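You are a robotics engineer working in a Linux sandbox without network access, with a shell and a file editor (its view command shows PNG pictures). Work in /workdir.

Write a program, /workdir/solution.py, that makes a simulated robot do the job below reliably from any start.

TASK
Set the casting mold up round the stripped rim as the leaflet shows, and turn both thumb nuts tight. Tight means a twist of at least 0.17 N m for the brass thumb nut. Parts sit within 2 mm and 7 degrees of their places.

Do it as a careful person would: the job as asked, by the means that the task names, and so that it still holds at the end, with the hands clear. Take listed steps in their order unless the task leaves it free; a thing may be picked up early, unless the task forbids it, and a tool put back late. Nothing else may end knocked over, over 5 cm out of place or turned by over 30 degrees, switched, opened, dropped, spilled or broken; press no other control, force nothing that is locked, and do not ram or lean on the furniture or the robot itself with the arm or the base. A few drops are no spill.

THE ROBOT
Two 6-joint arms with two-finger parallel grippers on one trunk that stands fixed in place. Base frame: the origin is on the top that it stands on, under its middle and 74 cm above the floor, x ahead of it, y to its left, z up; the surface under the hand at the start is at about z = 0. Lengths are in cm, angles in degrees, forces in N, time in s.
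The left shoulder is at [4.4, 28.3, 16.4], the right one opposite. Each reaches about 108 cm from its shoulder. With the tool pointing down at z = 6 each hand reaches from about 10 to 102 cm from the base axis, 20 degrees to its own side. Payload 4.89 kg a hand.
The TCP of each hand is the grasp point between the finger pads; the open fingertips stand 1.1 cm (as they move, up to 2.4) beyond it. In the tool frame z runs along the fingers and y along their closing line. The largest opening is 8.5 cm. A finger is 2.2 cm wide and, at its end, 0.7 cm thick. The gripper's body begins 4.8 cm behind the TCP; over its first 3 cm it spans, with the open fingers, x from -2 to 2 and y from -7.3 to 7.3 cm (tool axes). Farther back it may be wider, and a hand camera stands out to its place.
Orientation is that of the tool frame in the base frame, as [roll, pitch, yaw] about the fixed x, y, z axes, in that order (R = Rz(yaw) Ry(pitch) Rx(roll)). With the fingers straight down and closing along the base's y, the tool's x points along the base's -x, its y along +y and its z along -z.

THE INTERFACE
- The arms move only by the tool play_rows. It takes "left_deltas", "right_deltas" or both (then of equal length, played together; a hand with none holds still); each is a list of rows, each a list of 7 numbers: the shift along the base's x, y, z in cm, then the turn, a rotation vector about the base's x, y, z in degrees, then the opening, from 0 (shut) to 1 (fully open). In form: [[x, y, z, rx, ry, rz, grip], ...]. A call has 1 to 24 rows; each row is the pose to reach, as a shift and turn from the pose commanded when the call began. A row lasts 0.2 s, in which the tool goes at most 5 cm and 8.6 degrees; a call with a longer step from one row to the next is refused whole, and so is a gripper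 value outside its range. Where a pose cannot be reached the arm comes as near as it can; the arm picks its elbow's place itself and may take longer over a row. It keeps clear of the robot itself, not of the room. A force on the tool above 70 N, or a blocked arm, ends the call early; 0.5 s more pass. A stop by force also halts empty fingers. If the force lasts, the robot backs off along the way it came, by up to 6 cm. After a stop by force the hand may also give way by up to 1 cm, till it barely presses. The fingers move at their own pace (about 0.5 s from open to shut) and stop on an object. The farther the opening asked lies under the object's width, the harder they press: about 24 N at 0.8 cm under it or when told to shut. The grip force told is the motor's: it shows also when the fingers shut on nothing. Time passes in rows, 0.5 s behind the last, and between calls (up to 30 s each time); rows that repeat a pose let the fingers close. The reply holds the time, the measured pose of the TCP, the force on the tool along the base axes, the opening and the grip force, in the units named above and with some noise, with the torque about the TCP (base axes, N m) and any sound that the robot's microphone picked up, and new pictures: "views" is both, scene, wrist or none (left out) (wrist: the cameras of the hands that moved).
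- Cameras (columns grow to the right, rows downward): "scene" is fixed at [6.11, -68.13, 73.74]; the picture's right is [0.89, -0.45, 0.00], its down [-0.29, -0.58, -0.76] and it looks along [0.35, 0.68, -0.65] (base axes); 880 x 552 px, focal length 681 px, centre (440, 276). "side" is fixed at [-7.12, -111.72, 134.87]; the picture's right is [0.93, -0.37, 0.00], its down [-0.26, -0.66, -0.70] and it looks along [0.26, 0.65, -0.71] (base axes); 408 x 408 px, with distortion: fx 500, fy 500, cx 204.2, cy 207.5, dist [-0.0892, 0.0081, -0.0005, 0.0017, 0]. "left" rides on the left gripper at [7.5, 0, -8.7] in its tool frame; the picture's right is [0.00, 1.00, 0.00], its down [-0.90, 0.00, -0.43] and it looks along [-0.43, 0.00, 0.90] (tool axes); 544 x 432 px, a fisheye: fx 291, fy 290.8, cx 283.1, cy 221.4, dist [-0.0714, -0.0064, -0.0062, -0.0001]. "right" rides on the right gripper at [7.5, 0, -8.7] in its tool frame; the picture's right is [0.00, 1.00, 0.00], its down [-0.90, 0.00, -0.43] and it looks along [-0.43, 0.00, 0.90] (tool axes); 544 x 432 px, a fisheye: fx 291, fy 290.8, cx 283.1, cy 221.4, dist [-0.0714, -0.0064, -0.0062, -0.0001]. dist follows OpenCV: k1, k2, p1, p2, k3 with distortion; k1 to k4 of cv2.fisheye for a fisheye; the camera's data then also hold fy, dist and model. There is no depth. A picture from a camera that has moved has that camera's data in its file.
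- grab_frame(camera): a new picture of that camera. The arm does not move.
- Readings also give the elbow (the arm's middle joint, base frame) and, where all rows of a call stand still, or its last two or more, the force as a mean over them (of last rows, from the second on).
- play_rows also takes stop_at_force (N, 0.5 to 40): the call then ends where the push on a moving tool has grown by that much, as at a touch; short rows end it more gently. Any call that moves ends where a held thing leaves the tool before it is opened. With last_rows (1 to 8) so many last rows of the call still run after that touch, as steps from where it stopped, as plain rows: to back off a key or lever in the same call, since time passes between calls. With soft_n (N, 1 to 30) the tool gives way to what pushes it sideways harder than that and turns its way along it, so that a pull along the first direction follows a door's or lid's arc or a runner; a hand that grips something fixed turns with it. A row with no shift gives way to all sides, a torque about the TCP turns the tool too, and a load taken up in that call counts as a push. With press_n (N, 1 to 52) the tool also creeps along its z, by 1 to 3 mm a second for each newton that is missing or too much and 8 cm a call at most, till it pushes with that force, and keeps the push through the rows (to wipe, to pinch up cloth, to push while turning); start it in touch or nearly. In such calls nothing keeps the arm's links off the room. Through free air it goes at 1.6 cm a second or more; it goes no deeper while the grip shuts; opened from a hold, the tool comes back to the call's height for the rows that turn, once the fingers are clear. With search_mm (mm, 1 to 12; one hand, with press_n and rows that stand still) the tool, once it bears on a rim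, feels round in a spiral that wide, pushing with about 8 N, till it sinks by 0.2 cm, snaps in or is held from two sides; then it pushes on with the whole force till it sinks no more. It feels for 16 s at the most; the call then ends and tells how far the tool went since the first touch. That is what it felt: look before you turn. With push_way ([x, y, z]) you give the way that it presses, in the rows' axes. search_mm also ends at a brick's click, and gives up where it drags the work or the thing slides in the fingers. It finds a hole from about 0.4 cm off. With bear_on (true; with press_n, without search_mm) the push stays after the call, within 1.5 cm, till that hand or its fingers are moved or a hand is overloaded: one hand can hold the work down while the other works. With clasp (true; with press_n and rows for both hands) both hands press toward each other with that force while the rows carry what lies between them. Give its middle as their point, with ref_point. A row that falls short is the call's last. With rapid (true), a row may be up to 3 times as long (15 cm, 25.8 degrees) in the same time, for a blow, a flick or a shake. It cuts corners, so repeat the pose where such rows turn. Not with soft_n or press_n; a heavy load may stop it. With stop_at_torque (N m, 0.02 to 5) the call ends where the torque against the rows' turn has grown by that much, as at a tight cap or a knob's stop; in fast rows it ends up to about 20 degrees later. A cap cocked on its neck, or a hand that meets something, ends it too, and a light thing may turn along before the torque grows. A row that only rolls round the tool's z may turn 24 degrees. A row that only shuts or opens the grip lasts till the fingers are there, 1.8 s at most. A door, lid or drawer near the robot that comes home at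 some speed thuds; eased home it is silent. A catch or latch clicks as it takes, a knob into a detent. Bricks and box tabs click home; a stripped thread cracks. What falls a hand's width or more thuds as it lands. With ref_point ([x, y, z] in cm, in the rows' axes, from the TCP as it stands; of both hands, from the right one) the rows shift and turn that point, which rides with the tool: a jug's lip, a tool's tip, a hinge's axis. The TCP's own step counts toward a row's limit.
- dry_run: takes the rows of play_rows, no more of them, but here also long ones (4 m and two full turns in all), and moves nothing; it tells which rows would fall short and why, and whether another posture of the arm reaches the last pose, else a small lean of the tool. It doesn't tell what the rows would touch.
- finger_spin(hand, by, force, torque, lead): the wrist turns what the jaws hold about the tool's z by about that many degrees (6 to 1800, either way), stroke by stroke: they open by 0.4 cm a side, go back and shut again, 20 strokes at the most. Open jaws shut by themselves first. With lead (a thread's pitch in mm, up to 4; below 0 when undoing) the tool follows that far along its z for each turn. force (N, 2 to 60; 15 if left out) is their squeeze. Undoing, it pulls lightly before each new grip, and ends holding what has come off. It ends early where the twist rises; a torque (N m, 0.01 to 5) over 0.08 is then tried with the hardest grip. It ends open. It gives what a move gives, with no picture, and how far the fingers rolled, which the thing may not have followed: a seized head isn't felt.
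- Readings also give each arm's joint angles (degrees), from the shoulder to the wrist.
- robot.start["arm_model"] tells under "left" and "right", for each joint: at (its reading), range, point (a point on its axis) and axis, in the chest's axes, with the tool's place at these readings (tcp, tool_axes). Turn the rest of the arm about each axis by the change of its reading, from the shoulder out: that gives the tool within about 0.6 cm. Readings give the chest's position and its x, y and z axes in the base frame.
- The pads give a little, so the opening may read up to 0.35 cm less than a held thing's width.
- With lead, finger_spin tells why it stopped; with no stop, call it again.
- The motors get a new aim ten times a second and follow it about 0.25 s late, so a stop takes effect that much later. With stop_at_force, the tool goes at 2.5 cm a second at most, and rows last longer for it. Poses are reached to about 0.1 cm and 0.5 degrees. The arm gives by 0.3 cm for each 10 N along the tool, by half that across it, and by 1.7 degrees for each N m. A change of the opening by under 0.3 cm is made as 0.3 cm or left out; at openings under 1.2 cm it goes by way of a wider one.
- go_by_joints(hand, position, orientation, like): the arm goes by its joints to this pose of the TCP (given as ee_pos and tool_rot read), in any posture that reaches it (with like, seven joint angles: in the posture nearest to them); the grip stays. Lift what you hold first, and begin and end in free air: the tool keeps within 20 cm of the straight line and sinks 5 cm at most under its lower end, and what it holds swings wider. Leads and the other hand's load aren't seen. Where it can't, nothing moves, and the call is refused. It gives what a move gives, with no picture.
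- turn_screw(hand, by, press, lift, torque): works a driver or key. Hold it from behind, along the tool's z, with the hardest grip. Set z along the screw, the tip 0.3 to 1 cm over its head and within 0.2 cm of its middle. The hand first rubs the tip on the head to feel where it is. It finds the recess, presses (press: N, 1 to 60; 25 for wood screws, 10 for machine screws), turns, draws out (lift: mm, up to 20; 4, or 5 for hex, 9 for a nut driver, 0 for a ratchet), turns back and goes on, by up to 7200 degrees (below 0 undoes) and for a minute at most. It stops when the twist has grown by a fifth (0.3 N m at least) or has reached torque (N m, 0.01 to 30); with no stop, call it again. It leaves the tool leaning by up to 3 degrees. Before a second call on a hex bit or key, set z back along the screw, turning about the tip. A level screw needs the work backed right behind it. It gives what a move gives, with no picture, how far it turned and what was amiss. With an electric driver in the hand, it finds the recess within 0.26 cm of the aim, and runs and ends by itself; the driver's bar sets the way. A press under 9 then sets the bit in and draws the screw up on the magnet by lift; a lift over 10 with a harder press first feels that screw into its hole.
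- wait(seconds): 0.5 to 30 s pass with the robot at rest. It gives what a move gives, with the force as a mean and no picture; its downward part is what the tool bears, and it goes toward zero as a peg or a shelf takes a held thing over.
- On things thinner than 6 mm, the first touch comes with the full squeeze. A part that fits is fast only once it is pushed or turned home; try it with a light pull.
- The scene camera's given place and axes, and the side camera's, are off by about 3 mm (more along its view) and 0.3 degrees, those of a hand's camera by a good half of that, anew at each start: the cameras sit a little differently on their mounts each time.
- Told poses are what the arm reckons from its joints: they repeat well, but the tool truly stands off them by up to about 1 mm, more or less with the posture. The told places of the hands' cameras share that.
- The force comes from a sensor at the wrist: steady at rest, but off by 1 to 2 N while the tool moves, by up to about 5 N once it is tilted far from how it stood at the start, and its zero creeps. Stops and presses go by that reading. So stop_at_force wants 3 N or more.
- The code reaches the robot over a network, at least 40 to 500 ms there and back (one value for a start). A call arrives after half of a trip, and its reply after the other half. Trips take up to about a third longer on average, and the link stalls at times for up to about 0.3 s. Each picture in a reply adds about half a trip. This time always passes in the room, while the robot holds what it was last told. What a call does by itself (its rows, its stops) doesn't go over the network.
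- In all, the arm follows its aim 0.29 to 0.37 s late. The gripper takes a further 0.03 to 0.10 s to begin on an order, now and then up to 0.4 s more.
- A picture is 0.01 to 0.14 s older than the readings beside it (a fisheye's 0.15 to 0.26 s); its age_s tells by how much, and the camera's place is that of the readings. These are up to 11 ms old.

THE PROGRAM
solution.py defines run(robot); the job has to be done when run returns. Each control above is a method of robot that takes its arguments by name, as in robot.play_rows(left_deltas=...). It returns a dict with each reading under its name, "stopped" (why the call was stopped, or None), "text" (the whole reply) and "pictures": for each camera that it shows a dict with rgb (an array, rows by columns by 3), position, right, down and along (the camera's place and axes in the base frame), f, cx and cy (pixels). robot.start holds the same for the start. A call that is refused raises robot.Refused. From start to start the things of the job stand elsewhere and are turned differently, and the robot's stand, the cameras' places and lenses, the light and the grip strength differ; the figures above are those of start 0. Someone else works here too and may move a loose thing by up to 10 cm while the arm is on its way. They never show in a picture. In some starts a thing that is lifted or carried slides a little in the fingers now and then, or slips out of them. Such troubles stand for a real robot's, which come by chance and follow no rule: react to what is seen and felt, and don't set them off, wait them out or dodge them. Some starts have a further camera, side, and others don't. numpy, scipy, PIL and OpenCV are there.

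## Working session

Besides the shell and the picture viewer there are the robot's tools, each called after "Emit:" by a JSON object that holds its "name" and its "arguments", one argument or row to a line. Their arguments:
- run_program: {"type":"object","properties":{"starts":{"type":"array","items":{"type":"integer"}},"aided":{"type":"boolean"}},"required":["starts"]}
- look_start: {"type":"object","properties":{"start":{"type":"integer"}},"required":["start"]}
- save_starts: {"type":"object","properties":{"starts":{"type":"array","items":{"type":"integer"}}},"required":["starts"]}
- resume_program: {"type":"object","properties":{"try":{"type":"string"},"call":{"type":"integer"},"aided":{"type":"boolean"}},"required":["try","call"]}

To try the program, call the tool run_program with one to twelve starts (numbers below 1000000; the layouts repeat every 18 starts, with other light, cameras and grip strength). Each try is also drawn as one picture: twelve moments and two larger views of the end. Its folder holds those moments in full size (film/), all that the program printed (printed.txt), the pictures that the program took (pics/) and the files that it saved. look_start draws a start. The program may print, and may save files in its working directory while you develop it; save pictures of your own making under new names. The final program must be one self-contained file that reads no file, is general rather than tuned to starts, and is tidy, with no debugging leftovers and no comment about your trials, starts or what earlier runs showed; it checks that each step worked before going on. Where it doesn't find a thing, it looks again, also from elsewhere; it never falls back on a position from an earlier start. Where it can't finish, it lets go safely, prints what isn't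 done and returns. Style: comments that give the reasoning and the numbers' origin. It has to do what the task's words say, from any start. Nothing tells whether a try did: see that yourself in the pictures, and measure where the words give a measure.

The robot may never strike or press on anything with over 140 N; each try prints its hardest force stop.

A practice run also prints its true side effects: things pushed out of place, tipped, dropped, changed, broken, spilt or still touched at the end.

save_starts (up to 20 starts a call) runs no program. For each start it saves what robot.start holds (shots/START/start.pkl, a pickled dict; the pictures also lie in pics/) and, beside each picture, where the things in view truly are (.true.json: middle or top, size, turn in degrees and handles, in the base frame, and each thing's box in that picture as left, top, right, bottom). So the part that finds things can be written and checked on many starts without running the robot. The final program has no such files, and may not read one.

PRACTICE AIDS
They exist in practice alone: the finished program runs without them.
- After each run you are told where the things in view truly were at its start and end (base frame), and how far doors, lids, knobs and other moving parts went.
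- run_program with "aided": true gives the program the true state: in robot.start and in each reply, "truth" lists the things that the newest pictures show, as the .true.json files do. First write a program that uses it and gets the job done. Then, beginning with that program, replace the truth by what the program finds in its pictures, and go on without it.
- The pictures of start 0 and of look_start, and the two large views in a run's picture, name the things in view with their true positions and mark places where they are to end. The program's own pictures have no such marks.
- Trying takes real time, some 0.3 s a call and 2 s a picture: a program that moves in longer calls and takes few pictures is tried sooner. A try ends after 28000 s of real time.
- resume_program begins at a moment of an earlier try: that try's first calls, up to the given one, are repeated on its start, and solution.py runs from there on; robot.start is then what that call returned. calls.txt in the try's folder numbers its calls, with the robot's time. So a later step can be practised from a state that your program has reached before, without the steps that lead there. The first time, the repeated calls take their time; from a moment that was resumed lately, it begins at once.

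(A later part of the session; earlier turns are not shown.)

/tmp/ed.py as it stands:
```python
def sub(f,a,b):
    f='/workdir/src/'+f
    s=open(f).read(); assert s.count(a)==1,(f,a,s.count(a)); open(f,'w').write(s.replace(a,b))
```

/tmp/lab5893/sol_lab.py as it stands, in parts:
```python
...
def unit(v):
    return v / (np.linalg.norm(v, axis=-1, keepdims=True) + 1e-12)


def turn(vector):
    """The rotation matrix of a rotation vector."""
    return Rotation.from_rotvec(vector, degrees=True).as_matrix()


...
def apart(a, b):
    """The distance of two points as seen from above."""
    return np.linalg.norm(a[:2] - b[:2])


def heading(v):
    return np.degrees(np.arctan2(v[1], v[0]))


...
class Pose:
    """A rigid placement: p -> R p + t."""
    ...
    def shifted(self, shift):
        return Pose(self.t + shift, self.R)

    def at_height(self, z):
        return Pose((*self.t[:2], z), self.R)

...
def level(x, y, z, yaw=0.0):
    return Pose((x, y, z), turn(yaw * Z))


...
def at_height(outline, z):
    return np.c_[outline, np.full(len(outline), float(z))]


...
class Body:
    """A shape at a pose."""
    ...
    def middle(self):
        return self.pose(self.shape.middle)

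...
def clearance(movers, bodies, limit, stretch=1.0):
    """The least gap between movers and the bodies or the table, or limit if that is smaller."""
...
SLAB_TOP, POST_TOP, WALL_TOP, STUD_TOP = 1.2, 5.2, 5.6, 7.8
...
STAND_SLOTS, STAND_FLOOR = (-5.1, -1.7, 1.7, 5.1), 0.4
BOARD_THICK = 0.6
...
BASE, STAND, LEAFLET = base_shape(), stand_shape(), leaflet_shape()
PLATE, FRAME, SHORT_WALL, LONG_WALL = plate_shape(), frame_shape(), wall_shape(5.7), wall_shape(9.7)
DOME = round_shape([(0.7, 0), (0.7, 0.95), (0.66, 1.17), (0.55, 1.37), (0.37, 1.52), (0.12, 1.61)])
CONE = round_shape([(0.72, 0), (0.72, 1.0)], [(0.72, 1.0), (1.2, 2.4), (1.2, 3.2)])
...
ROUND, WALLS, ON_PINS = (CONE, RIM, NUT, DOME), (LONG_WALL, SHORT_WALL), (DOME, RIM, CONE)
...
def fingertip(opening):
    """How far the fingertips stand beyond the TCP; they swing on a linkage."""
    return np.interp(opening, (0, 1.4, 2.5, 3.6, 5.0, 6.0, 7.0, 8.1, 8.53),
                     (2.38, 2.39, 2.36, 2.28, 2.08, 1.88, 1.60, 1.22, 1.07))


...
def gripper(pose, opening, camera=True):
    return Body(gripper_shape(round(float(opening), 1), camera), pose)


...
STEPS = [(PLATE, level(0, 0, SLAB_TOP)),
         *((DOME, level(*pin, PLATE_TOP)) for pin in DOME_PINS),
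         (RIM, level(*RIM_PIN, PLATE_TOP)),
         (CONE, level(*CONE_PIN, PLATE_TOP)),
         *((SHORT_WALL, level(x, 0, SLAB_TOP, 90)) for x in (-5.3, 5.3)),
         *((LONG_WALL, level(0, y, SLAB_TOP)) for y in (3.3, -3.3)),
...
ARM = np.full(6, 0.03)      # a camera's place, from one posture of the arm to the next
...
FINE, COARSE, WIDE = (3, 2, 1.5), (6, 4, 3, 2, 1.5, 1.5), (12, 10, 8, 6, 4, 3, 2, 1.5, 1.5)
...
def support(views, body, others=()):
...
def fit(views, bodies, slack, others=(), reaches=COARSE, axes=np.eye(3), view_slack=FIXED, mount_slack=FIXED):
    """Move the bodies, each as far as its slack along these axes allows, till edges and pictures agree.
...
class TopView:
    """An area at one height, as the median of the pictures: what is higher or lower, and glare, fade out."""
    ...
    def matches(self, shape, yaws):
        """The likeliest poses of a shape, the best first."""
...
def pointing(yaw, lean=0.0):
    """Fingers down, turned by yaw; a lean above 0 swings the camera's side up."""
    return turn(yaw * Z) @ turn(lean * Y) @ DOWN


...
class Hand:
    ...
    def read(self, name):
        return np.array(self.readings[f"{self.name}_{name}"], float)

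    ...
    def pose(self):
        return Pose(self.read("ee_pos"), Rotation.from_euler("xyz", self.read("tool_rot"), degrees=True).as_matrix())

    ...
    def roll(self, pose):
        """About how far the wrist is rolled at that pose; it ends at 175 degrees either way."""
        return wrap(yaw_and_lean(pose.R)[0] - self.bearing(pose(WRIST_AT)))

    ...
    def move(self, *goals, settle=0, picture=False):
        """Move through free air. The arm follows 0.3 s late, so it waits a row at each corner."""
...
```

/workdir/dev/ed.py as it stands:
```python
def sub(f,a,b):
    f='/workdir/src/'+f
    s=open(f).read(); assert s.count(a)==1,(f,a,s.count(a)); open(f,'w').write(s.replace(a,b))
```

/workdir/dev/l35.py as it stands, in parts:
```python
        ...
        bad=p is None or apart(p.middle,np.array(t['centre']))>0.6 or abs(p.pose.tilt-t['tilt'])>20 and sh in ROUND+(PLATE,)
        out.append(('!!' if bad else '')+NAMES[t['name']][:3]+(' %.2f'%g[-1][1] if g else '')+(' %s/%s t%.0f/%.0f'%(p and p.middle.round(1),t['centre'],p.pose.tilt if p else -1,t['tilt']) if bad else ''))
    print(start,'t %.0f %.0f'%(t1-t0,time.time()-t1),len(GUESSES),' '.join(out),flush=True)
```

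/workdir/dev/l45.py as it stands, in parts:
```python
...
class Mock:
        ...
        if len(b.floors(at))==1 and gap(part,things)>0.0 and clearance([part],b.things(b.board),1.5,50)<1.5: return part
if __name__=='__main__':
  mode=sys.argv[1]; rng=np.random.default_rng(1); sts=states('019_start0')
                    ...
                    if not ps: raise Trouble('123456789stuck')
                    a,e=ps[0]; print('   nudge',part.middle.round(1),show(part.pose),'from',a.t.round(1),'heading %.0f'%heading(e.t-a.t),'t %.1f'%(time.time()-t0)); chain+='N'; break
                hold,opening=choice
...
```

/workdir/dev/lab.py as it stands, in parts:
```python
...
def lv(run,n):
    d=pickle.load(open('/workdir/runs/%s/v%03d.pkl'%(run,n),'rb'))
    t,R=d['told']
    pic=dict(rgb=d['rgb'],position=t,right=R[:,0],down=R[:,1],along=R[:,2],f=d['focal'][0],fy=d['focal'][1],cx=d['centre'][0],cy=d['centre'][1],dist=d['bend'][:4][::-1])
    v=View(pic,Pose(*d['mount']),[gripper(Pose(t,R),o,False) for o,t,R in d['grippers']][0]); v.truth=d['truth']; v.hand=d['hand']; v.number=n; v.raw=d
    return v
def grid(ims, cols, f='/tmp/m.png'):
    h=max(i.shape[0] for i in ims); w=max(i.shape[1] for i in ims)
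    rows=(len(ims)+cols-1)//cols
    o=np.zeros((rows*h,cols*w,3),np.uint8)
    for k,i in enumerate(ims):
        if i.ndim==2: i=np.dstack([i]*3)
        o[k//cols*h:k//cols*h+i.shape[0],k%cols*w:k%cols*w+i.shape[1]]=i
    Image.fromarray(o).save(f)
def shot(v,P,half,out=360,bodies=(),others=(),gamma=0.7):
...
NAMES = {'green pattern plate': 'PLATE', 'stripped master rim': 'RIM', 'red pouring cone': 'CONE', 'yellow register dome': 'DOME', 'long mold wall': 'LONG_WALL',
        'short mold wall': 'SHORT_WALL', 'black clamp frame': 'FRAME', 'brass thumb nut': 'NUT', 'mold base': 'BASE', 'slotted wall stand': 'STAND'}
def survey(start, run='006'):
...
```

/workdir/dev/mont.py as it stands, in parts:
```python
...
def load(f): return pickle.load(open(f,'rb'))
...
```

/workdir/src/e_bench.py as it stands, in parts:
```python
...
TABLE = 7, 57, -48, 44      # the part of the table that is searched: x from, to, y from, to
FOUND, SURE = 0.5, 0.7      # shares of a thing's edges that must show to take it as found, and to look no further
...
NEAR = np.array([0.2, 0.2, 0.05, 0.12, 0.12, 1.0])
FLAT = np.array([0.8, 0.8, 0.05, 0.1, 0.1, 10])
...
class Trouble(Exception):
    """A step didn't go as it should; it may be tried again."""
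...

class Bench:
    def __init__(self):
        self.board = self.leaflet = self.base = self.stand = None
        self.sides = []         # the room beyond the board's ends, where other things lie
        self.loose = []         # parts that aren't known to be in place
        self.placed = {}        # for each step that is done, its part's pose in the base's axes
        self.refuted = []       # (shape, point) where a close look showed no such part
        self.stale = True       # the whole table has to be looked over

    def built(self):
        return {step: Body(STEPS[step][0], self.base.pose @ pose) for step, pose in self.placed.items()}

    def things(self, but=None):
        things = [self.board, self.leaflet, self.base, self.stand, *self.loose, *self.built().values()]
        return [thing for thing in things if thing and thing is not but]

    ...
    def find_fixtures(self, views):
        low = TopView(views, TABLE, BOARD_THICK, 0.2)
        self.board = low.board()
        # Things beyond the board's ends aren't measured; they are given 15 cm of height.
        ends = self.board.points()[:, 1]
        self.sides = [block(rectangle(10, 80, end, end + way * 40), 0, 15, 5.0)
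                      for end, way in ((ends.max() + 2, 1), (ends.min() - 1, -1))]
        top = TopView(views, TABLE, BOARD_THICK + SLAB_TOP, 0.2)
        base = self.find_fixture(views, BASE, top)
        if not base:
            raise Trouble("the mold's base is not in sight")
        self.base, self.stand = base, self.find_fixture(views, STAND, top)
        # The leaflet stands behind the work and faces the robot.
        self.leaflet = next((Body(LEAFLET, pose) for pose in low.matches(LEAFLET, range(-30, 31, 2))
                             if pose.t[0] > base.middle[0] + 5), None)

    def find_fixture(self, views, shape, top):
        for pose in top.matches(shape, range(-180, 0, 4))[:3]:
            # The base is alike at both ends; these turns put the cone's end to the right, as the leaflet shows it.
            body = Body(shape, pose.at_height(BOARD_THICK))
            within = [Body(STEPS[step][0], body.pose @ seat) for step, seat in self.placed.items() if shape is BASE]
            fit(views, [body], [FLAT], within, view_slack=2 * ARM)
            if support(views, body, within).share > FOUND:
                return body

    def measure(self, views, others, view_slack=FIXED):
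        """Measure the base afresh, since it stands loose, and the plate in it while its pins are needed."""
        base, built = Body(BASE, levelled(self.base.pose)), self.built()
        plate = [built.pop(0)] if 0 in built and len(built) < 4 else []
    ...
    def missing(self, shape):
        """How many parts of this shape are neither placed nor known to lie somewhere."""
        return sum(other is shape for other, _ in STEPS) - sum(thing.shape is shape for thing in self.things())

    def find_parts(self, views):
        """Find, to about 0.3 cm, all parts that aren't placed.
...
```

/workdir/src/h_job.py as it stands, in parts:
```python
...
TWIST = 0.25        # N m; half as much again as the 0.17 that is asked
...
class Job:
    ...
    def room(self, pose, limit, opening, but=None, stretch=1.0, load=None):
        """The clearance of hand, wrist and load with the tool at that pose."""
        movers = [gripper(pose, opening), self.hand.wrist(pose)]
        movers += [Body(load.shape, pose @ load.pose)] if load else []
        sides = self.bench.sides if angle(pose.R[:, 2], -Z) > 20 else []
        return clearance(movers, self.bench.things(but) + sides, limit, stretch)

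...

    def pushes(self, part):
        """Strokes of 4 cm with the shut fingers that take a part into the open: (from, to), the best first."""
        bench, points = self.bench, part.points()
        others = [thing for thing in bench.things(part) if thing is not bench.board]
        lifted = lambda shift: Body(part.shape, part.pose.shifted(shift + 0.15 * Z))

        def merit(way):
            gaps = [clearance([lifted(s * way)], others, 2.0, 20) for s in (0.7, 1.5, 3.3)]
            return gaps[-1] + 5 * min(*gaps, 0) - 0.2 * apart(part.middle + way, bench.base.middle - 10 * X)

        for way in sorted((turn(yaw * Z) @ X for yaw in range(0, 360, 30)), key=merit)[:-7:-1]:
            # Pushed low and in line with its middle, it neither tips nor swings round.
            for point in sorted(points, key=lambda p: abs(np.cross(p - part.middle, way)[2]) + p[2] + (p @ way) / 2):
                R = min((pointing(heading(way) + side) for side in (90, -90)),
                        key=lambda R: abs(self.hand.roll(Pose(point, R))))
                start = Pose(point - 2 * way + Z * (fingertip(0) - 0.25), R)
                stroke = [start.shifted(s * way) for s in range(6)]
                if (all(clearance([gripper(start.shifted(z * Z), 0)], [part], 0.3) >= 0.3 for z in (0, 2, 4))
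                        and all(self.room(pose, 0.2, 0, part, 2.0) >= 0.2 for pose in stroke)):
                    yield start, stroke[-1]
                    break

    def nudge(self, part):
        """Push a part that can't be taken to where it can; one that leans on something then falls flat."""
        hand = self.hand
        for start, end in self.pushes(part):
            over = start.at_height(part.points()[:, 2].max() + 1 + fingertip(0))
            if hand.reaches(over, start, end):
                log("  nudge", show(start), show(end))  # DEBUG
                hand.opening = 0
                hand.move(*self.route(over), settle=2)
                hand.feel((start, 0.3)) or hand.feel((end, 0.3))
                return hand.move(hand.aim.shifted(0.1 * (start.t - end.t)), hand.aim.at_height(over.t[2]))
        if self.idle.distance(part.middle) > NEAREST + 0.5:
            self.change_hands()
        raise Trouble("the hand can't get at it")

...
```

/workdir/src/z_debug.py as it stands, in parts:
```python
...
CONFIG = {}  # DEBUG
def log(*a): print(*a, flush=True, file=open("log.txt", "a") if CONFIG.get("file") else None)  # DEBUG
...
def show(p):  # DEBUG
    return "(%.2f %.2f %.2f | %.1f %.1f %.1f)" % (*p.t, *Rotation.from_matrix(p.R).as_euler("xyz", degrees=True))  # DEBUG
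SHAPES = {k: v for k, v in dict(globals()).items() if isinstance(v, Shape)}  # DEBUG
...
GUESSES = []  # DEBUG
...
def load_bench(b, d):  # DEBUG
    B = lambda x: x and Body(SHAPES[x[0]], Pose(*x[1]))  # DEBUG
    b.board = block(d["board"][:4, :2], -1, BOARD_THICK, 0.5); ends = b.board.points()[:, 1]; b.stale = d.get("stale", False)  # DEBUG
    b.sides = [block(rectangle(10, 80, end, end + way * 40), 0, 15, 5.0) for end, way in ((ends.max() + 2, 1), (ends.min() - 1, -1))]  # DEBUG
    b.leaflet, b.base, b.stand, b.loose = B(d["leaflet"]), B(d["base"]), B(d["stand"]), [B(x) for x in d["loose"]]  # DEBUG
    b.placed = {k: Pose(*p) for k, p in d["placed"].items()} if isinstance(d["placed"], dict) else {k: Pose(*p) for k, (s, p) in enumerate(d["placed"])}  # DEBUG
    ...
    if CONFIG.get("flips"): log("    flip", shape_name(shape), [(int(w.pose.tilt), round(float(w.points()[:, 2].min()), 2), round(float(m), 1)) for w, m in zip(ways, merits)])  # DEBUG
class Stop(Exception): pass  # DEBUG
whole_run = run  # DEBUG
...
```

```bash
cd /workdir
cd dev; cat > l48.py <<'E'
from lab import *
import time, re
def load_survey(run):
    vs=[lv(run,n) for n in range(1,8)]
    f='/workdir/runs/%s/log.txt'%run
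    l=[l for l in open(f if os.path.exists(f) else f.replace('log','printed')) if l.startswith('mount')][0]
    m=[float(x) for x in l.split('(')[1].split(')')[0].replace('|','').split()]
    mount=Pose(m[:3],Rotation.from_euler('xyz',m[3:],degrees=True).as_matrix())
    truth=[]
    for v in vs:
        v.pose=v.told@mount
        for t in v.truth:
            if not any(t['name']==u['name'] and np.linalg.norm(np.array(t['centre'])-u['centre'])<0.5 for u in truth): truth.append(t)
    return vs,truth
RUNS=[os.path.basename(d) for d in sorted(glob.glob('/workdir/runs/02[0-2]_start*')+glob.glob('/workdir/runs/019_start*')+glob.glob('/workdir/runs/018_start*'))]
if __name__=='__main__':
  CONFIG['keep']=1
  runs=RUNS[int(sys.argv[1])::2] if sys.argv[1] in '01' else sys.argv[1].split(',')
  for run in runs:
    vs,truth=load_survey(run); b=Bench(); t0=time.time()
    b.find_fixtures(vs); t1=time.time(); GUESSES.clear()
    T={t['name']:np.array(t['centre']) for t in truth}
    out=['stand %s'%(b.stand and (b.stand.middle-T['slotted wall stand'])[:2].round(2)),'leaf %s'%(b.leaflet and b.leaflet.pose.t[:2].round(1))]
    if len(sys.argv)<3:
      b.find_parts(vs)
      for t in truth:
        if NAMES.get(t['name']) in (None,'BASE','STAND'): continue
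        sh=SHAPES[NAMES[t['name']]]; c=[p for p in b.loose if p.shape is sh]
        p=min(c,key=lambda p:apart(p.middle,np.array(t['centre'])),default=None)
        g=[g for g in GUESSES if p and apart(g[5].middle,p.middle)<0.01 and g[5].shape is sh]
        bad=p is None or apart(p.middle,np.array(t['centre']))>0.6 or abs(p.pose.tilt-t['tilt'])>20 and sh in ROUND+(PLATE,)
        if bad or (g and g[-1][1]<0.6): out.append(('!!' if bad else '')+NAMES[t['name']][:3]+(' %.2f'%g[-1][1] if g else '')+(' %s/%s t%.0f/%.0f'%(p and p.middle.round(1),t['centre'],p.pose.tilt if p else -1,t['tilt']) if bad else ''))
    print(run,'t %.0f %.0f'%(t1-t0,time.time()-t1),len(GUESSES),' '.join(out),flush=True)
E
(timeout 560 python3 l48.py 0 > /tmp/a.txt 2>&1 &  timeout 560 python3 l48.py 1 > /tmp/b.txt 2>&1; wait); cat /tmp/a.txt /tmp/b.txt | sort
```

```text
018_start0 t 3 6 16 stand [-0.1  -0.09] leaf [51.4 -3.8] !!RIM 0.76 [ 21.8 -15.7   1.6]/[21.8, -15.7, 1.5] t180/0
018_start15 t 3 9 30 stand [-0.08 -0.05] leaf [51.4 -4.4] !!RIM 0.84 [ 29.4 -10.2   1.6]/[29.4, -10.2, 1.5] t180/0
018_start5 t 3 9 34 stand [0.06 0.  ] leaf [51.4 -3.4] !!RIM 0.92 [29.7 -5.6  1.6]/[29.7, -5.6, 1.5] t180/0 !!DOM 0.80 [14.5  1.1  1.3]/[14.5, 1.1, 0.7] t3/90
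018_start6 t 3 6 16 stand [-0.03 -0.17] leaf [51.4 -4.2] !!RIM 0.93 [ 41.4 -18.9   1.6]/[41.6, -18.8, 1.5] t180/0
019_start0 t 3 6 16 stand [-0.1 -0.1] leaf [51.4 -3.8] !!RIM 0.75 [ 21.8 -15.7   1.6]/[21.8, -15.7, 1.5] t180/0
019_start12 t 3 20 117 stand [-0.06  0.04] leaf [51.4 -3.2]
019_start15 t 3 8 30 stand [-0.02 -0.08] leaf [51.4 -4.4] !!RIM 0.83 [ 29.4 -10.2   1.6]/[29.4, -10.2, 1.5] t180/0
019_start6 t 2 6 16 stand [ 0.   -0.05] leaf [51.6 -4.4] !!RIM 0.93 [ 41.6 -18.9   1.6]/[41.6, -18.8, 1.5] t180/0
020_start1 t 3 6 16 stand [-0.02 -0.08] leaf [51.6 -3.2] !!RIM 0.94 [19.4 13.3  1.5]/[19.4, 13.4, 1.5] t180/0
020_start2 t 3 7 20 stand [-0.02 -0.08] leaf [51.4 -3.2] !!RIM 0.91 [30.   9.8  1.6]/[30.0, 9.9, 1.5] t180/0
020_start4 t 3 6 16 stand [-0.09 -0.09] leaf [51.4 -4.4] !!RIM 0.93 [28.5 11.3  1.6]/[28.6, 11.4, 1.5] t180/0
020_start7 t 3 6 16 stand [ 0.06 -0.07] leaf [51.4 -3.2] !!RIM 0.90 [18.8 10.5  1.5]/[18.7, 10.6, 1.5] t180/0
021_start26 t 3 7 16 stand [-0.11 -0.04] leaf [51.4 -3.2] !!RIM 0.91 [19.9 17.3  1.5]/[20.0, 17.4, 1.5] t180/0
021_start27 t 3 21 82 stand [-0.66  0.34] leaf [51.8 -9. ] !!LON 0.56 [15.6  4.6  0.2]/[32.0, 17.5, 3.2] t90/0 !!SHO None/[25.2, 17.5, 3.2] t-1/0 !!LON 0.56 [15.6  4.6  0.2]/[35.4, 17.5, 3.2] t90/0 !!SHO None/[28.6, 17.5, 3.2] t-1/0 !!NUT 0.76 [ 26.4 -33.2   1.5]/[26.5, -33.1, 1.3] t180/0 !!NUT 0.68 [26.3 -3.9  1.6]/[26.4, -3.9, 1.3] t180/0
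021_start28 t 3 6 16 stand [-0.01  0.01] leaf [51.4 -3.2] !!RIM 0.92 [29.6  5.8  1.6]/[29.6, 5.8, 1.5] t180/0
021_start29 t 3 7 16 stand [-0.05 -0.12] leaf [51.4 -4.4] !!RIM 0.88 [19.4  1.1  1.6]/[19.4, 1.2, 1.5] t180/0
022_start31 t 3 6 16 stand [ 0.08 -0.07] leaf [51.4 -4. ] !!RIM 0.92 [19.1 20.1  1.5]/[19.0, 20.1, 1.5] t180/0
022_start32 t 3 7 20 stand [-0.08 -0.1 ] leaf [51.6 -4.4] !!RIM 0.89 [18.  11.3  1.6]/[18.0, 11.5, 1.5] t180/0
022_start34 t 3 20 79 stand [-0.79 -0.02] leaf [51.6 -4.4] RIM 0.60 !!DOM 0.56 [16.3  2.   1.3]/[16.3, 2.4, 0.8] t93/0 !!LON None/[32.0, 22.5, 3.2] t-1/0 !!SHO None/[25.2, 22.5, 3.2] t-1/0 !!LON None/[35.4, 22.5, 3.2] t-1/0 !!SHO None/[28.6, 22.5, 3.2] t-1/0
022_start35 t 3 6 16 stand [-0.02 -0.  ] leaf [51.4 -3. ] !!RIM 0.92 [29.1  0.7  1.6]/[29.1, 0.7, 1.5] t180/0
022_start37 t 3 6 16 stand [-0.09 -0.03] leaf [51.8 -4.4] !!RIM 0.93 [19.4 13.3  1.5]/[19.4, 13.4, 1.5] t180/0 !!NUT 0.76 [ 29.3 -12.4   1.6]/[29.2, -12.4, 1.3] t180/0 !!NUT 0.76 [ 25.6 -29.6   1.7]/[25.4, -29.6, 1.3] t179/0
022_start38 t 3 7 20 stand [-0.2  -0.06] leaf [51.4 -4.4] !!RIM 0.85 [29.9  9.9  1.6]/[30.0, 9.9, 1.5] t180/0
022_start39 t 3 19 97 stand [0.09 0.01] leaf [51.6 -9.2] !!RIM 0.56 [17.2 17.5  1.7]/[16.9, 17.9, 1.3] t90/14
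022_start40 t 3 6 16 stand [0.06 0.03] leaf [51.4 -4.4] !!RIM 0.87 [28.7 11.4  1.6]/[28.6, 11.4, 1.5] t180/0
022_start41 t 3 9 36 stand [-0.21 -0.03] leaf [51.2 -3. ] !!RIM 0.91 [29.6 -5.6  1.6]/[29.7, -5.6, 1.5] t180/0 !!DOM 0.65 [14.3  1.3  0.9]/[14.5, 1.1, 0.7] t0/90
022_start42 t 3 6 20 stand [-0.04 -0.12] leaf [51.6 -4.4] !!RIM 0.92 [ 41.7 -18.8   1.6]/[41.6, -18.8, 1.5] t180/0
022_start44 t 3 6 16 stand [-0.11 -0.01] leaf [51.4 -3.2] !!RIM 0.92 [19.9 17.4  1.6]/[20.0, 17.4, 1.5] t180/0
022_start45 t 3 22 107 stand [-0.05 -0.1 ] leaf [51.4 -9. ] RIM 0.54
```

```bash
cd /workdir/dev; cat > l49.py <<'E'
from l48 import *
ims=[]
for run in ('021_start27','022_start34','022_start41'):
    vs,truth=load_survey(run); T={t['name']:np.array(t['centre']) for t in truth}; c=T['slotted wall stand']
    top=TopView(vs,TABLE,BOARD_THICK+SLAB_TOP,0.2); ms=top.matches(STAND,range(-180,0,4)); print(run,[show(p) for p in ms[:3]])
    body=Body(STAND,level(c[0],c[1],0.6,90))
    print('true',[ (round(support(vs,Body(STAND,level(c[0]+d,c[1],0.6,90))).share,2)) for d in np.arange(-1,1.01,0.2)])
    b=Bench(); b.find_fixtures(vs); print(show(b.stand.pose),support(vs,b.stand).share)
    ims+=[shot(v,c,110,400,[body]) for v in vs[:3]]+[shot(vs[0],c,110,400,[b.stand])]
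grid(ims,4)
E
python3 l49.py
```

```text
021_start27 ['(29.40 17.40 0.40 | 0.0 0.0 -180.0)', '(11.80 -40.40 0.40 | 0.0 0.0 -4.0)', '(47.80 32.80 0.40 | 0.0 0.0 -4.0)']
true [np.float64(0.61), np.float64(0.63), np.float64(0.58), np.float64(0.53), np.float64(0.69), np.float64(0.88), np.float64(0.51), np.float64(0.6), np.float64(0.7), np.float64(0.69), np.float64(0.74)]
(29.64 17.84 0.57 | -0.0 -0.0 179.8) 0.5977301387137453
022_start34 ['(29.20 22.20 0.40 | 0.0 0.0 -180.0)', '(12.00 27.60 0.40 | 0.0 0.0 -4.0)', '(20.00 37.00 0.40 | 0.0 0.0 -172.0)']
true [np.float64(0.55), np.float64(0.57), np.float64(0.48), np.float64(0.59), np.float64(0.78), np.float64(0.57), np.float64(0.53), np.float64(0.63), np.float64(0.6), np.float64(0.68), np.float64(0.61)]
(29.51 22.48 0.64 | 0.0 0.0 -179.8) 0.7170868347338936
022_start41 ['(30.20 22.40 0.40 | 0.0 0.0 -88.0)', '(12.00 26.80 0.40 | 0.0 0.0 -180.0)', '(12.00 -35.40 0.40 | 0.0 0.0 -180.0)']
true [np.float64(0.54), np.float64(0.56), np.float64(0.47), np.float64(0.6), np.float64(0.89), np.float64(0.48), np.float64(0.52), np.float64(0.61), np.float64(0.59), np.float64(0.67), np.float64(0.56)]
(30.09 22.47 0.59 | -0.1 0.1 -89.9) 0.8978201634877384
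```

View /tmp/m.png

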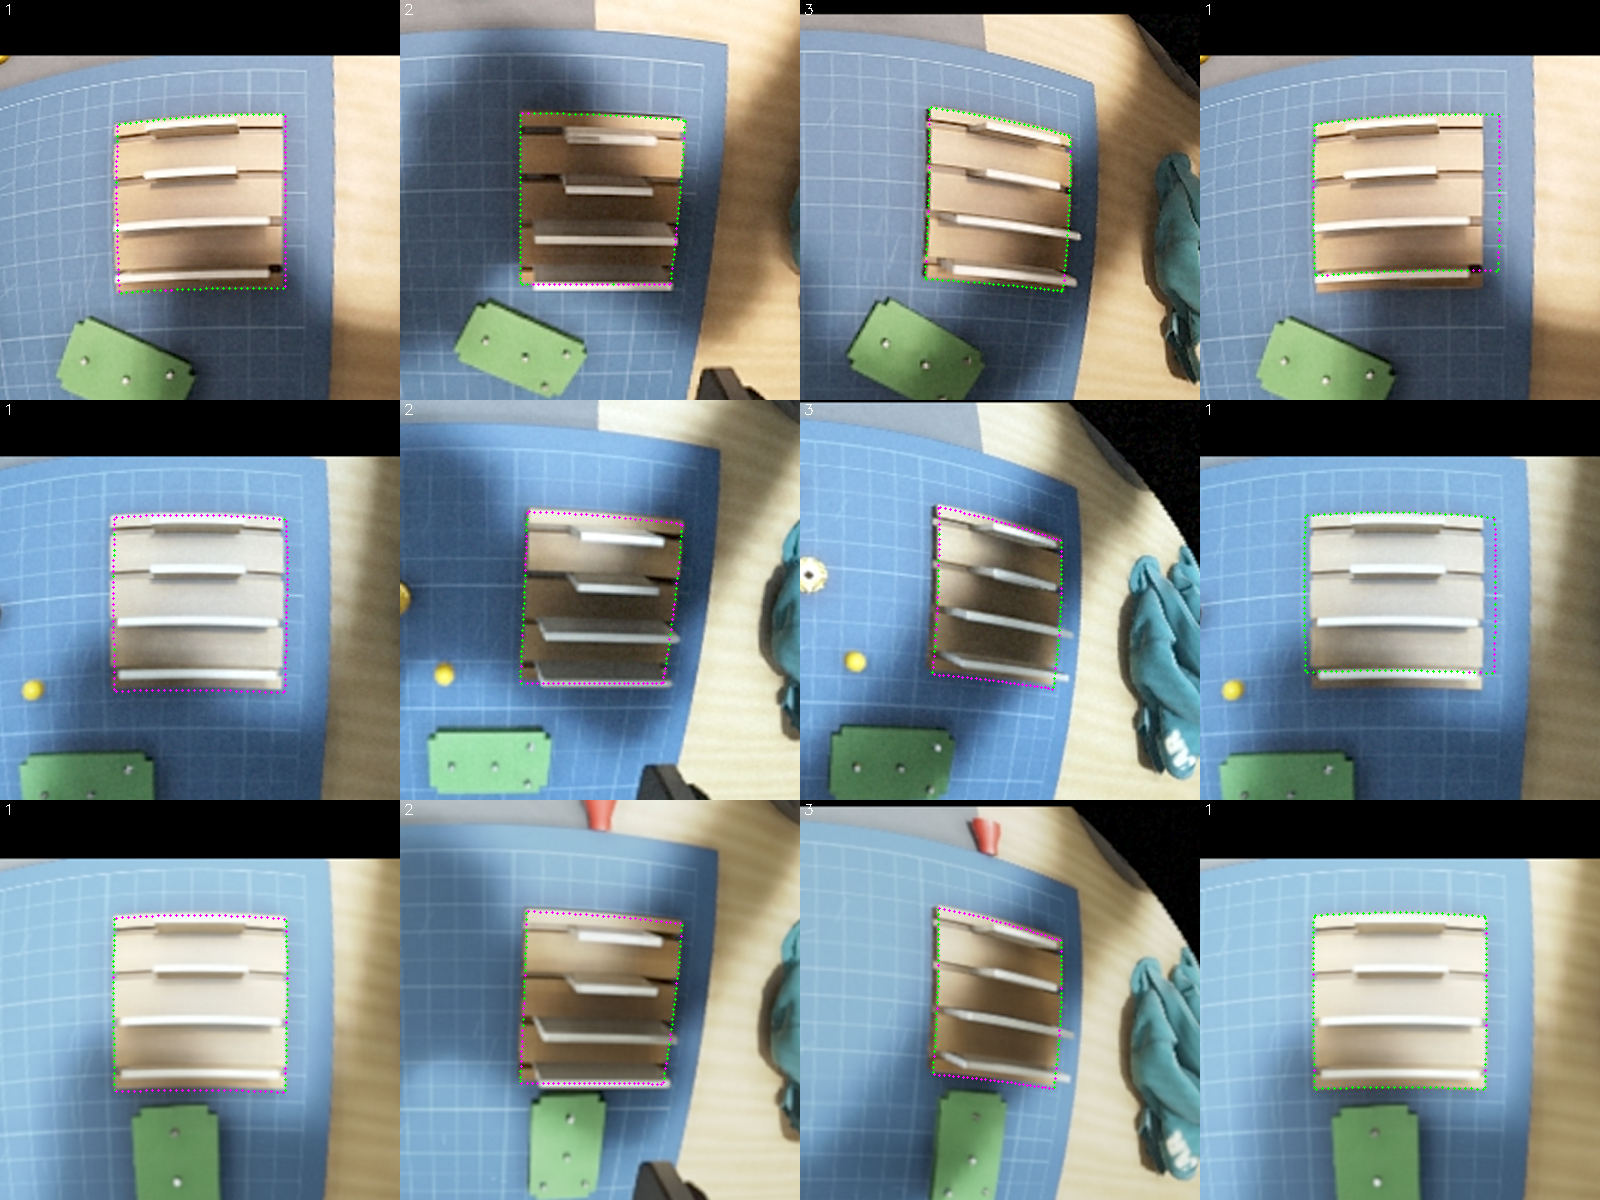

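```bash
cd /workdir/dev; python3 - <<'E'
from ed import sub
sub('e_bench.py','''        base = self.find_fixture(views, BASE, top)
        if not base:
            raise Trouble("the mold's base is not in sight")
        self.base, self.stand = base, self.find_fixture(views, STAND, top)
''','''        # The base is alike at both ends; these turns put the cone's end to the right, as the leaflet shows it.
        bases = self.fixtures(views, BASE, top.matches(BASE, range(-180, 0, 4))[:3])
        if not bases:
            raise Trouble("the mold's base is not in sight")
        base = self.base = bases[0]
        # The stand is nearly square, so it is also tried crosswise, and the walls in its slots decide.
        poses = top.matches(STAND, range(0, 180, 4))[:2]
        poses += top.matches(STAND, [heading(poses[0].R[:, 1])])[:1] if poses else []
        self.stand = max(self.fixtures(views, STAND, poses), key=lambda stand: len(walls_in(stand, views)), default=None)
''')
sub('e_bench.py','''    def find_fixture(self, views, shape, top):
        for pose in top.matches(shape, range(-180, 0, 4))[:3]:
            # The base is alike at both ends; these turns put the cone's end to the right, as the leaflet shows it.
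            body = Body(shape, pose.at_height(BOARD_THICK))
            within = [Body(STEPS[step][0], body.pose @ seat) for step, seat in self.placed.items() if shape is BASE]
            fit(views, [body], [FLAT], within, view_slack=2 * ARM)
            if support(views, body, within).share > FOUND:
                return body
''','''    def fixtures(self, views, shape, poses):
        """Those of these guesses at a thing on the board that fit, the best first."""
        found = {}
        for pose in poses:
            body = Body(shape, pose.at_height(BOARD_THICK))
            within = [Body(STEPS[step][0], body.pose @ seat) for step, seat in self.placed.items() if shape is BASE]
            fit(views, [body], [FLAT], within)
            found[body] = support(views, body, within).share
        return sorted((body for body in found if found[body] > FOUND), key=found.get, reverse=True)
''')
sub('e_bench.py','''        self.loose = []
        for y in STAND_SLOTS if self.stand else ():
            walls = [Body(shape, self.stand.pose @ level(0, y, STAND_FLOOR)) for shape in WALLS if self.missing(shape)]
            for wall in walls:
                fit(views, [wall], [NEAR], [self.stand], FINE)
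            shares = [support(views, wall, [self.stand]).share for wall in walls]
            if max(shares, default=0) > FOUND + 0.1:
                self.loose.append(walls[np.argmax(shares)])
''','''        self.loose = []
        for wall in walls_in(self.stand, views) if self.stand else ():
            if self.missing(wall.shape):
                self.loose.append(wall)
''')
sub('e_bench.py','''class Bench:
''','''def walls_in(stand, views):
    """The walls that are seen in the stand's slots."""
    found = []
    for y in STAND_SLOTS:
        walls = [Body(shape, stand.pose @ level(0, y, STAND_FLOOR)) for shape in WALLS]
        for wall in walls:
            fit(views, [wall], [NEAR], [stand], FINE)
        shares = [support(views, wall, [stand]).share for wall in walls]
        log_walls(shares)  # DEBUG
        if max(shares) > FOUND + 0.1:
            found.append(walls[np.argmax(shares)])
    return found


class Bench:
''')
s=open('../src/z_debug.py').read()
s=s.replace('class Stop(','''def log_walls(shares):  # DEBUG
    if CONFIG.get("walls"): print("%.2f/%.2f" % tuple(shares), end=" ")  # DEBUG
class Stop(''')
open('../src/z_debug.py','w').write(s)
s=open('l48.py').read()
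s=s.replace("  CONFIG['keep']=1\n","  CONFIG['keep']=1\n").replace("sh in ROUND+(PLATE,)","sh in (CONE,DOME,PLATE)")
s=s.replace("    if len(sys.argv)<3:","    out.append('base %s %.2f stand %.2f'%((b.base.middle-T.get('mold base',0))[:2].round(2),support(vs,b.base).share,support(vs,b.stand).share))\n    if len(sys.argv)>2: CONFIG['walls']=1; walls_in(b.stand,vs); CONFIG['walls']=0\n    if len(sys.argv)<3:")
open('l48.py','w').write(s)
E
(timeout 560 python3 l48.py 0 x > /tmp/a.txt 2>&1 &  timeout 560 python3 l48.py 1 x > /tmp/b.txt 2>&1; wait); cat /tmp/a.txt /tmp/b.txt | sort -k5
```

```text
0.90/0.72 0.94/0.77 0.60/0.79 0.51/0.66 018_start0 t 4 0 0 stand [-0.06 -0.07] leaf [51.4 -3.8] base [-0.06 -0.  ] 0.78 stand 0.84
0.84/0.74 0.90/0.78 0.64/0.85 0.57/0.76 018_start15 t 4 0 0 stand [-0.05  0.  ] leaf [51.4 -4.4] base [-0.03  0.02] 0.79 stand 0.86
0.92/0.72 0.92/0.76 0.66/0.85 0.59/0.80 018_start5 t 4 0 0 stand [0.06 0.03] leaf [51.4 -3.4] base [ 0.03 -0.02] 0.85 stand 0.91
0.81/0.67 0.81/0.73 0.67/0.81 0.62/0.78 018_start6 t 5 0 0 stand [-0.05 -0.15] leaf [51.4 -4.2] base [-0.1  -0.17] 0.79 stand 0.81
0.85/0.67 0.91/0.79 0.60/0.80 0.49/0.70 019_start0 t 4 0 0 stand [-0.06 -0.09] leaf [51.4 -3.8] base [-0.06 -0.02] 0.77 stand 0.80
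0.94/0.77 0.95/0.75 0.65/0.86 0.62/0.83 019_start12 t 4 0 0 stand [-0.06  0.03] leaf [51.4 -3.2] base [-0.05  0.04] 0.87 stand 0.93
0.90/0.75 0.84/0.71 0.62/0.85 0.57/0.74 019_start15 t 4 0 0 stand [-0.02 -0.03] leaf [51.4 -4.4] base [-0.06 -0.06] 0.79 stand 0.88
0.92/0.73 0.94/0.83 0.66/0.83 0.61/0.78 019_start6 t 5 0 0 stand [ 0.01 -0.04] leaf [51.6 -4.4] base [-0.   -0.06] 0.84 stand 0.91
0.85/0.68 0.86/0.74 0.67/0.84 0.60/0.86 020_start1 t 5 0 0 stand [ 0.01 -0.07] leaf [51.6 -3.2] base [ 0.05 -0.06] 0.82 stand 0.91
0.88/0.69 0.90/0.82 0.64/0.82 0.58/0.75 020_start2 t 4 0 0 stand [-0.05 -0.05] leaf [51.4 -3.2] base [-0.04 -0.04] 0.79 stand 0.86
0.80/0.65 0.83/0.67 0.68/0.87 0.57/0.79 020_start4 t 4 0 0 stand [-0.05 -0.05] leaf [51.4 -4.4] base [ 0.01 -0.03] 0.80 stand 0.88
0.90/0.72 0.91/0.81 0.64/0.84 0.61/0.78 020_start7 t 4 0 0 stand [ 0.06 -0.05] leaf [51.4 -3.2] base [ 0.04 -0.07] 0.84 stand 0.89
0.89/0.75 0.92/0.80 0.69/0.85 0.60/0.82 021_start26 t 4 0 0 stand [-0.1  -0.02] leaf [51.4 -3.2] base [-0.06 -0.01] 0.84 stand 0.90
0.92/0.70 0.90/0.80 0.68/0.89 0.62/0.81 021_start27 t 4 0 0 stand [-0.06  0.  ] leaf [51.8 -9. ] base [-0.06  0.02] 0.86 stand 0.90
0.89/0.76 0.90/0.78 0.70/0.90 0.59/0.79 021_start28 t 4 0 0 stand [-0.    0.04] leaf [51.4 -3.2] base [-0.    0.03] 0.85 stand 0.89
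0.91/0.75 0.91/0.78 0.68/0.82 0.59/0.76 021_start29 t 4 0 0 stand [-0.06 -0.1 ] leaf [51.4 -4.4] base [-0.03 -0.05] 0.82 stand 0.88
0.86/0.72 0.89/0.77 0.66/0.82 0.61/0.75 022_start31 t 4 0 0 stand [ 0.08 -0.  ] leaf [51.4 -4. ] base [ 0.05 -0.06] 0.82 stand 0.85
0.70/0.57 0.83/0.69 0.61/0.73 0.54/0.70 022_start32 t 4 0 0 stand [-0.05 -0.06] leaf [51.6 -4.4] base [ 0.07 -0.02] 0.70 stand 0.79
0.72/0.60 0.84/0.72 0.63/0.79 0.53/0.69 022_start34 t 4 0 0 stand [-0.12 -0.07] leaf [51.6 -4.4] base [-0.1  -0.01] 0.73 stand 0.80
0.91/0.75 0.88/0.75 0.71/0.91 0.61/0.81 022_start35 t 4 0 0 stand [-0.01 -0.  ] leaf [51.4 -3. ] base [ 0.01 -0.01] 0.86 stand 0.90
0.70/0.56 0.71/0.59 0.64/0.78 0.58/0.77 022_start37 t 4 0 0 stand [-0.05 -0.04] leaf [51.8 -4.4] base [0.01 0.02] 0.73 stand 0.83
0.72/0.57 0.87/0.77 0.62/0.81 0.53/0.71 022_start38 t 4 0 0 stand [-0.14  0.01] leaf [51.4 -4.4] base [-0.1   0.03] 0.79 stand 0.82
0.77/0.60 0.86/0.77 0.57/0.76 0.61/0.79 022_start39 t 4 0 0 stand [0.08 0.06] leaf [51.6 -9.2] base [0.02 0.02] 0.78 stand 0.91
0.81/0.68 0.86/0.75 0.65/0.83 0.57/0.69 022_start40 t 4 0 0 stand [0.06 0.11] leaf [51.4 -4.4] base [0.03 0.07] 0.77 stand 0.87
0.86/0.66 0.94/0.82 0.66/0.85 0.63/0.83 022_start41 t 4 0 0 stand [-0.22 -0.  ] leaf [51.2 -3. ] base [-0.15  0.02] 0.80 stand 0.88
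0.85/0.69 0.89/0.71 0.64/0.84 0.55/0.76 022_start42 t 4 0 0 stand [ 0.   -0.09] leaf [51.6 -4.4] base [ 0.08 -0.04] 0.76 stand 0.86
0.92/0.74 0.92/0.79 0.68/0.87 0.61/0.79 022_start44 t 4 0 0 stand [-0.11 -0.02] leaf [51.4 -3.2] base [-0.09 -0.  ] 0.85 stand 0.90
0.77/0.59 0.89/0.76 0.58/0.79 0.53/0.72 022_start45 t 4 1 0 stand [-0.02 -0.06] leaf [51.4 -9. ] base [-0.01 -0.03] 0.80 stand 0.88
```

```bash
cd /workdir/dev; python3 - <<'E'
from ed import sub
sub('e_bench.py','''        if max(shares) > FOUND + 0.1:
''','''        if max(shares) > FOUND + 0.05:
''')
s=open('../src/h_job.py').read()
a=s.index('    def pushes(self, part):'); b=s.index('    def nudge(self, part):')
s=s[:a]+'''    def pushes(self, part):
        """Strokes with the shut fingers that take a part into the open, as (from, to), the best first."""
        bench, points, shifts = self.bench, part.points(), []
        along = heading(max(part.pose.R.T, key=lambda axis: np.ptp(points @ (axis * (1, 1, 0)))))
        for way in (turn((along + yaw) * Z) @ X for yaw in range(0, 360, 30)):
            # On until it is 2 cm clear of everything but what is under it, or runs into something.
            for length in range(1, 15):
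                moved = Body(part.shape, part.pose.shifted(length * way + 0.15 * Z))
                gap = clearance([moved], bench.things(part), 2.0, 20)
                if gap < -0.1:
                    break
                if length > 2:
                    shifts.append((0.05 * length + 0.03 * apart(moved.middle, bench.base.middle) - gap, length, way))
                    if gap == 2.0:
                        break
        for _, length, way in sorted(shifts, key=lambda shift: shift[0])[:12]:
            R = min((pointing(heading(way) + side) for side in (90, -90)),
                    key=lambda R: abs(self.hand.roll(Pose(part.middle, R))))
            # Pushed low and in line with its middle, it neither tips nor swings round.
            for point in sorted(points, key=lambda p: abs(np.cross(p - part.middle, way)[2]) + p[2] + (p @ way) / 2):
                start = Pose(point - 2 * way + Z * (fingertip(0) - 0.25), R)
                stroke = [start.shifted(s * way) for s in range(length + 2)]
                if (all(clearance([gripper(start.shifted(z * Z), 0)], [part], 0.3) >= 0.3 for z in (0, 2, 4))
                        and all(self.room(pose, 0.2, 0, part, 2.0) >= 0.2 for pose in stroke)):
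                    yield start, stroke[-1]
                    break

'''+s[b:]
s=s.replace('''                return hand.move(hand.aim.shifted(0.1 * (start.t - end.t)), hand.aim.at_height(over.t[2]))
''','''                part.pose = part.pose.shifted((hand.aim.t - start.t) * (1, 1, 0))
                back = hand.aim.shifted(0.5 * unit(start.t - end.t))
                return hand.move(back, back.at_height(over.t[2]))
''')
open('../src/h_job.py','w').write(s)
s=open('l45.py').read()
s=s.replace("'heading %.0f'%heading(e.t-a.t)","'heading %.0f length %.0f'%(heading(e.t-a.t),np.linalg.norm(e.t-a.t))")
open('l45.py','w').write(s)
E
cat > l46.py <<'E'
from l45 import *
for n in (86,89,95,140):
    f='../runs/021_start28/state_%03d.pkl'%n
    if not os.path.exists(f): continue
    rob=Mock(); job=rob.job=Job(rob); b=job.bench; load_bench(b,pickle.load(open(f,'rb')))
    part=next(p for p in b.loose if p.shape is LONG_WALL); job.hand.aim=Pose((40,10,16),pointing(0)); t0=time.time()
    print(n,part.middle.round(1),show(part.pose),[(a.t.round(1),round(heading(e.t-a.t)),np.linalg.norm(e.t-a.t).round()) for a,e in itertools.islice(job.pushes(part),2)],time.time()-t0)
E
python3 l46.py; (timeout 500 python3 l45.py lean 0 25 > /tmp/a.txt &  timeout 500 python3 l45.py lean 7 25 > /tmp/b.txt; wait); cat /tmp/a.txt /tmp/b.txt
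```

```text
89 [31.7 -2.1  1.5] (29.61 -2.07 0.80 | 71.5 0.0 89.6) [(array([31.8,  4.8,  3.4]), -90, np.float64(4.0)), (array([31.7, -8.9,  3.4]), 90, np.float64(14.0))] 0.9277806282043457
95 [30.9 -3.1  0.9] (33.07 -3.10 0.87 | -90.0 0.0 89.9) [(array([31.3,  3.5,  3.2]), -120, np.float64(5.0)), (array([31.3, -9.7,  3.3]), 120, np.float64(5.0))] 0.7378320693969727
140 [30.6 -6.2  0.9] (32.83 -6.18 0.87 | -90.0 -0.0 90.1) [(array([ 30.6, -13. ,   3.2]), 90, np.float64(4.0))] 1.5149967670440674
   nudge [50.7  9.3  3.3] (51.19 9.38 2.98 | -53.0 0.0 100.9) from [52.  16.3  7.2] heading -109 length 8 t 0.2
   nudge [50.7 -2.9  3.1] (50.30 -2.86 3.55 | 135.0 0.0 90.5) from [49.5 -9.8  3.2] heading 90 length 4 t 3.2
0 plate lean [('10B', 12), ('0B', 5), ('210B', 3), ('B', 3), ('N', 2)]
   nudge [50.4  9.3  2.4] (48.91 8.96 0.80 | 45.0 0.0 100.9) from [51.2 16.1  5.8] heading -109 length 8 t 0.1
   nudge [50.3 -3.2  2.3] (48.69 -3.52 0.81 | 49.0 0.0 99.7) from [ 50.1 -10.2   3.5] heading 100 length 11 t 1.0
   nudge [31.1  6.7  1.7] (29.20 6.01 0.85 | -67.0 0.0 -71.1) from [35.1  7.7  4.5] heading -161 length 4 t 0.1
   nudge [ 38.1 -18.6   1.6] (36.14 -17.88 0.86 | -71.0 0.0 -111.1) from [ 43.2 -13.6   4.7] heading -141 length 9 t 0.1
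   nudge [ 46.1 -13.1   2. ] (47.85 -12.39 0.83 | -59.0 0.0 111.2) from [ 45.7 -20.3   5. ] heading 81 length 6 t 0.1
   nudge [32.7  8.2  1.6] (33.85 9.86 0.85 | 69.0 -0.0 -34.2) from [26.1  7.9  4.3] heading 26 length 6 t 0.1
   nudge [ 31.4 -10.5   2.1] (30.14 -11.68 0.82 | 53.0 0.0 133.9) from [ 36.2 -15.4   4.3] heading 134 length 8 t 0.2
   nudge [44.4  2.   2.1] (46.11 2.50 0.82 | 53.0 0.0 -75.0) from [39.9  7.6  5.4] heading -45 length 4 t 0.1
   nudge [ 30.8 -12.8   1.6] (29.90 -14.66 0.86 | -71.0 0.0 -26.4) from [ 36.8 -16.2   3.3] heading 154 length 7 t 0.1
   fail !stuck [ 44.5 -14.3   2. ] (43.92 -16.04 0.83 | -59.0 0.0 -19.1)
   nudge [ 50.4 -18.3   2.4] (48.96 -17.92 0.78 | 41.0 -0.0 76.1) from [ 51.  -25.2   5.7] heading 106 length 9 t 0.1
   nudge [28.8 -8.   1.7] (27.77 -9.76 0.85 | 67.0 0.0 150.9) from [30.5 -4.3  4.5] heading -119 length 4 t 1.1
   nudge [ 34.2 -15.7   1.6] (32.60 -16.90 0.85 | 69.0 0.0 126.5) from [ 37.  -22.2   3.4] heading 126 length 14 t 0.2
7 long wall lean [('N', 12), ('210B', 4), ('0B', 4), ('B', 2), ('10B', 2), ('!stuck', 1)]
```

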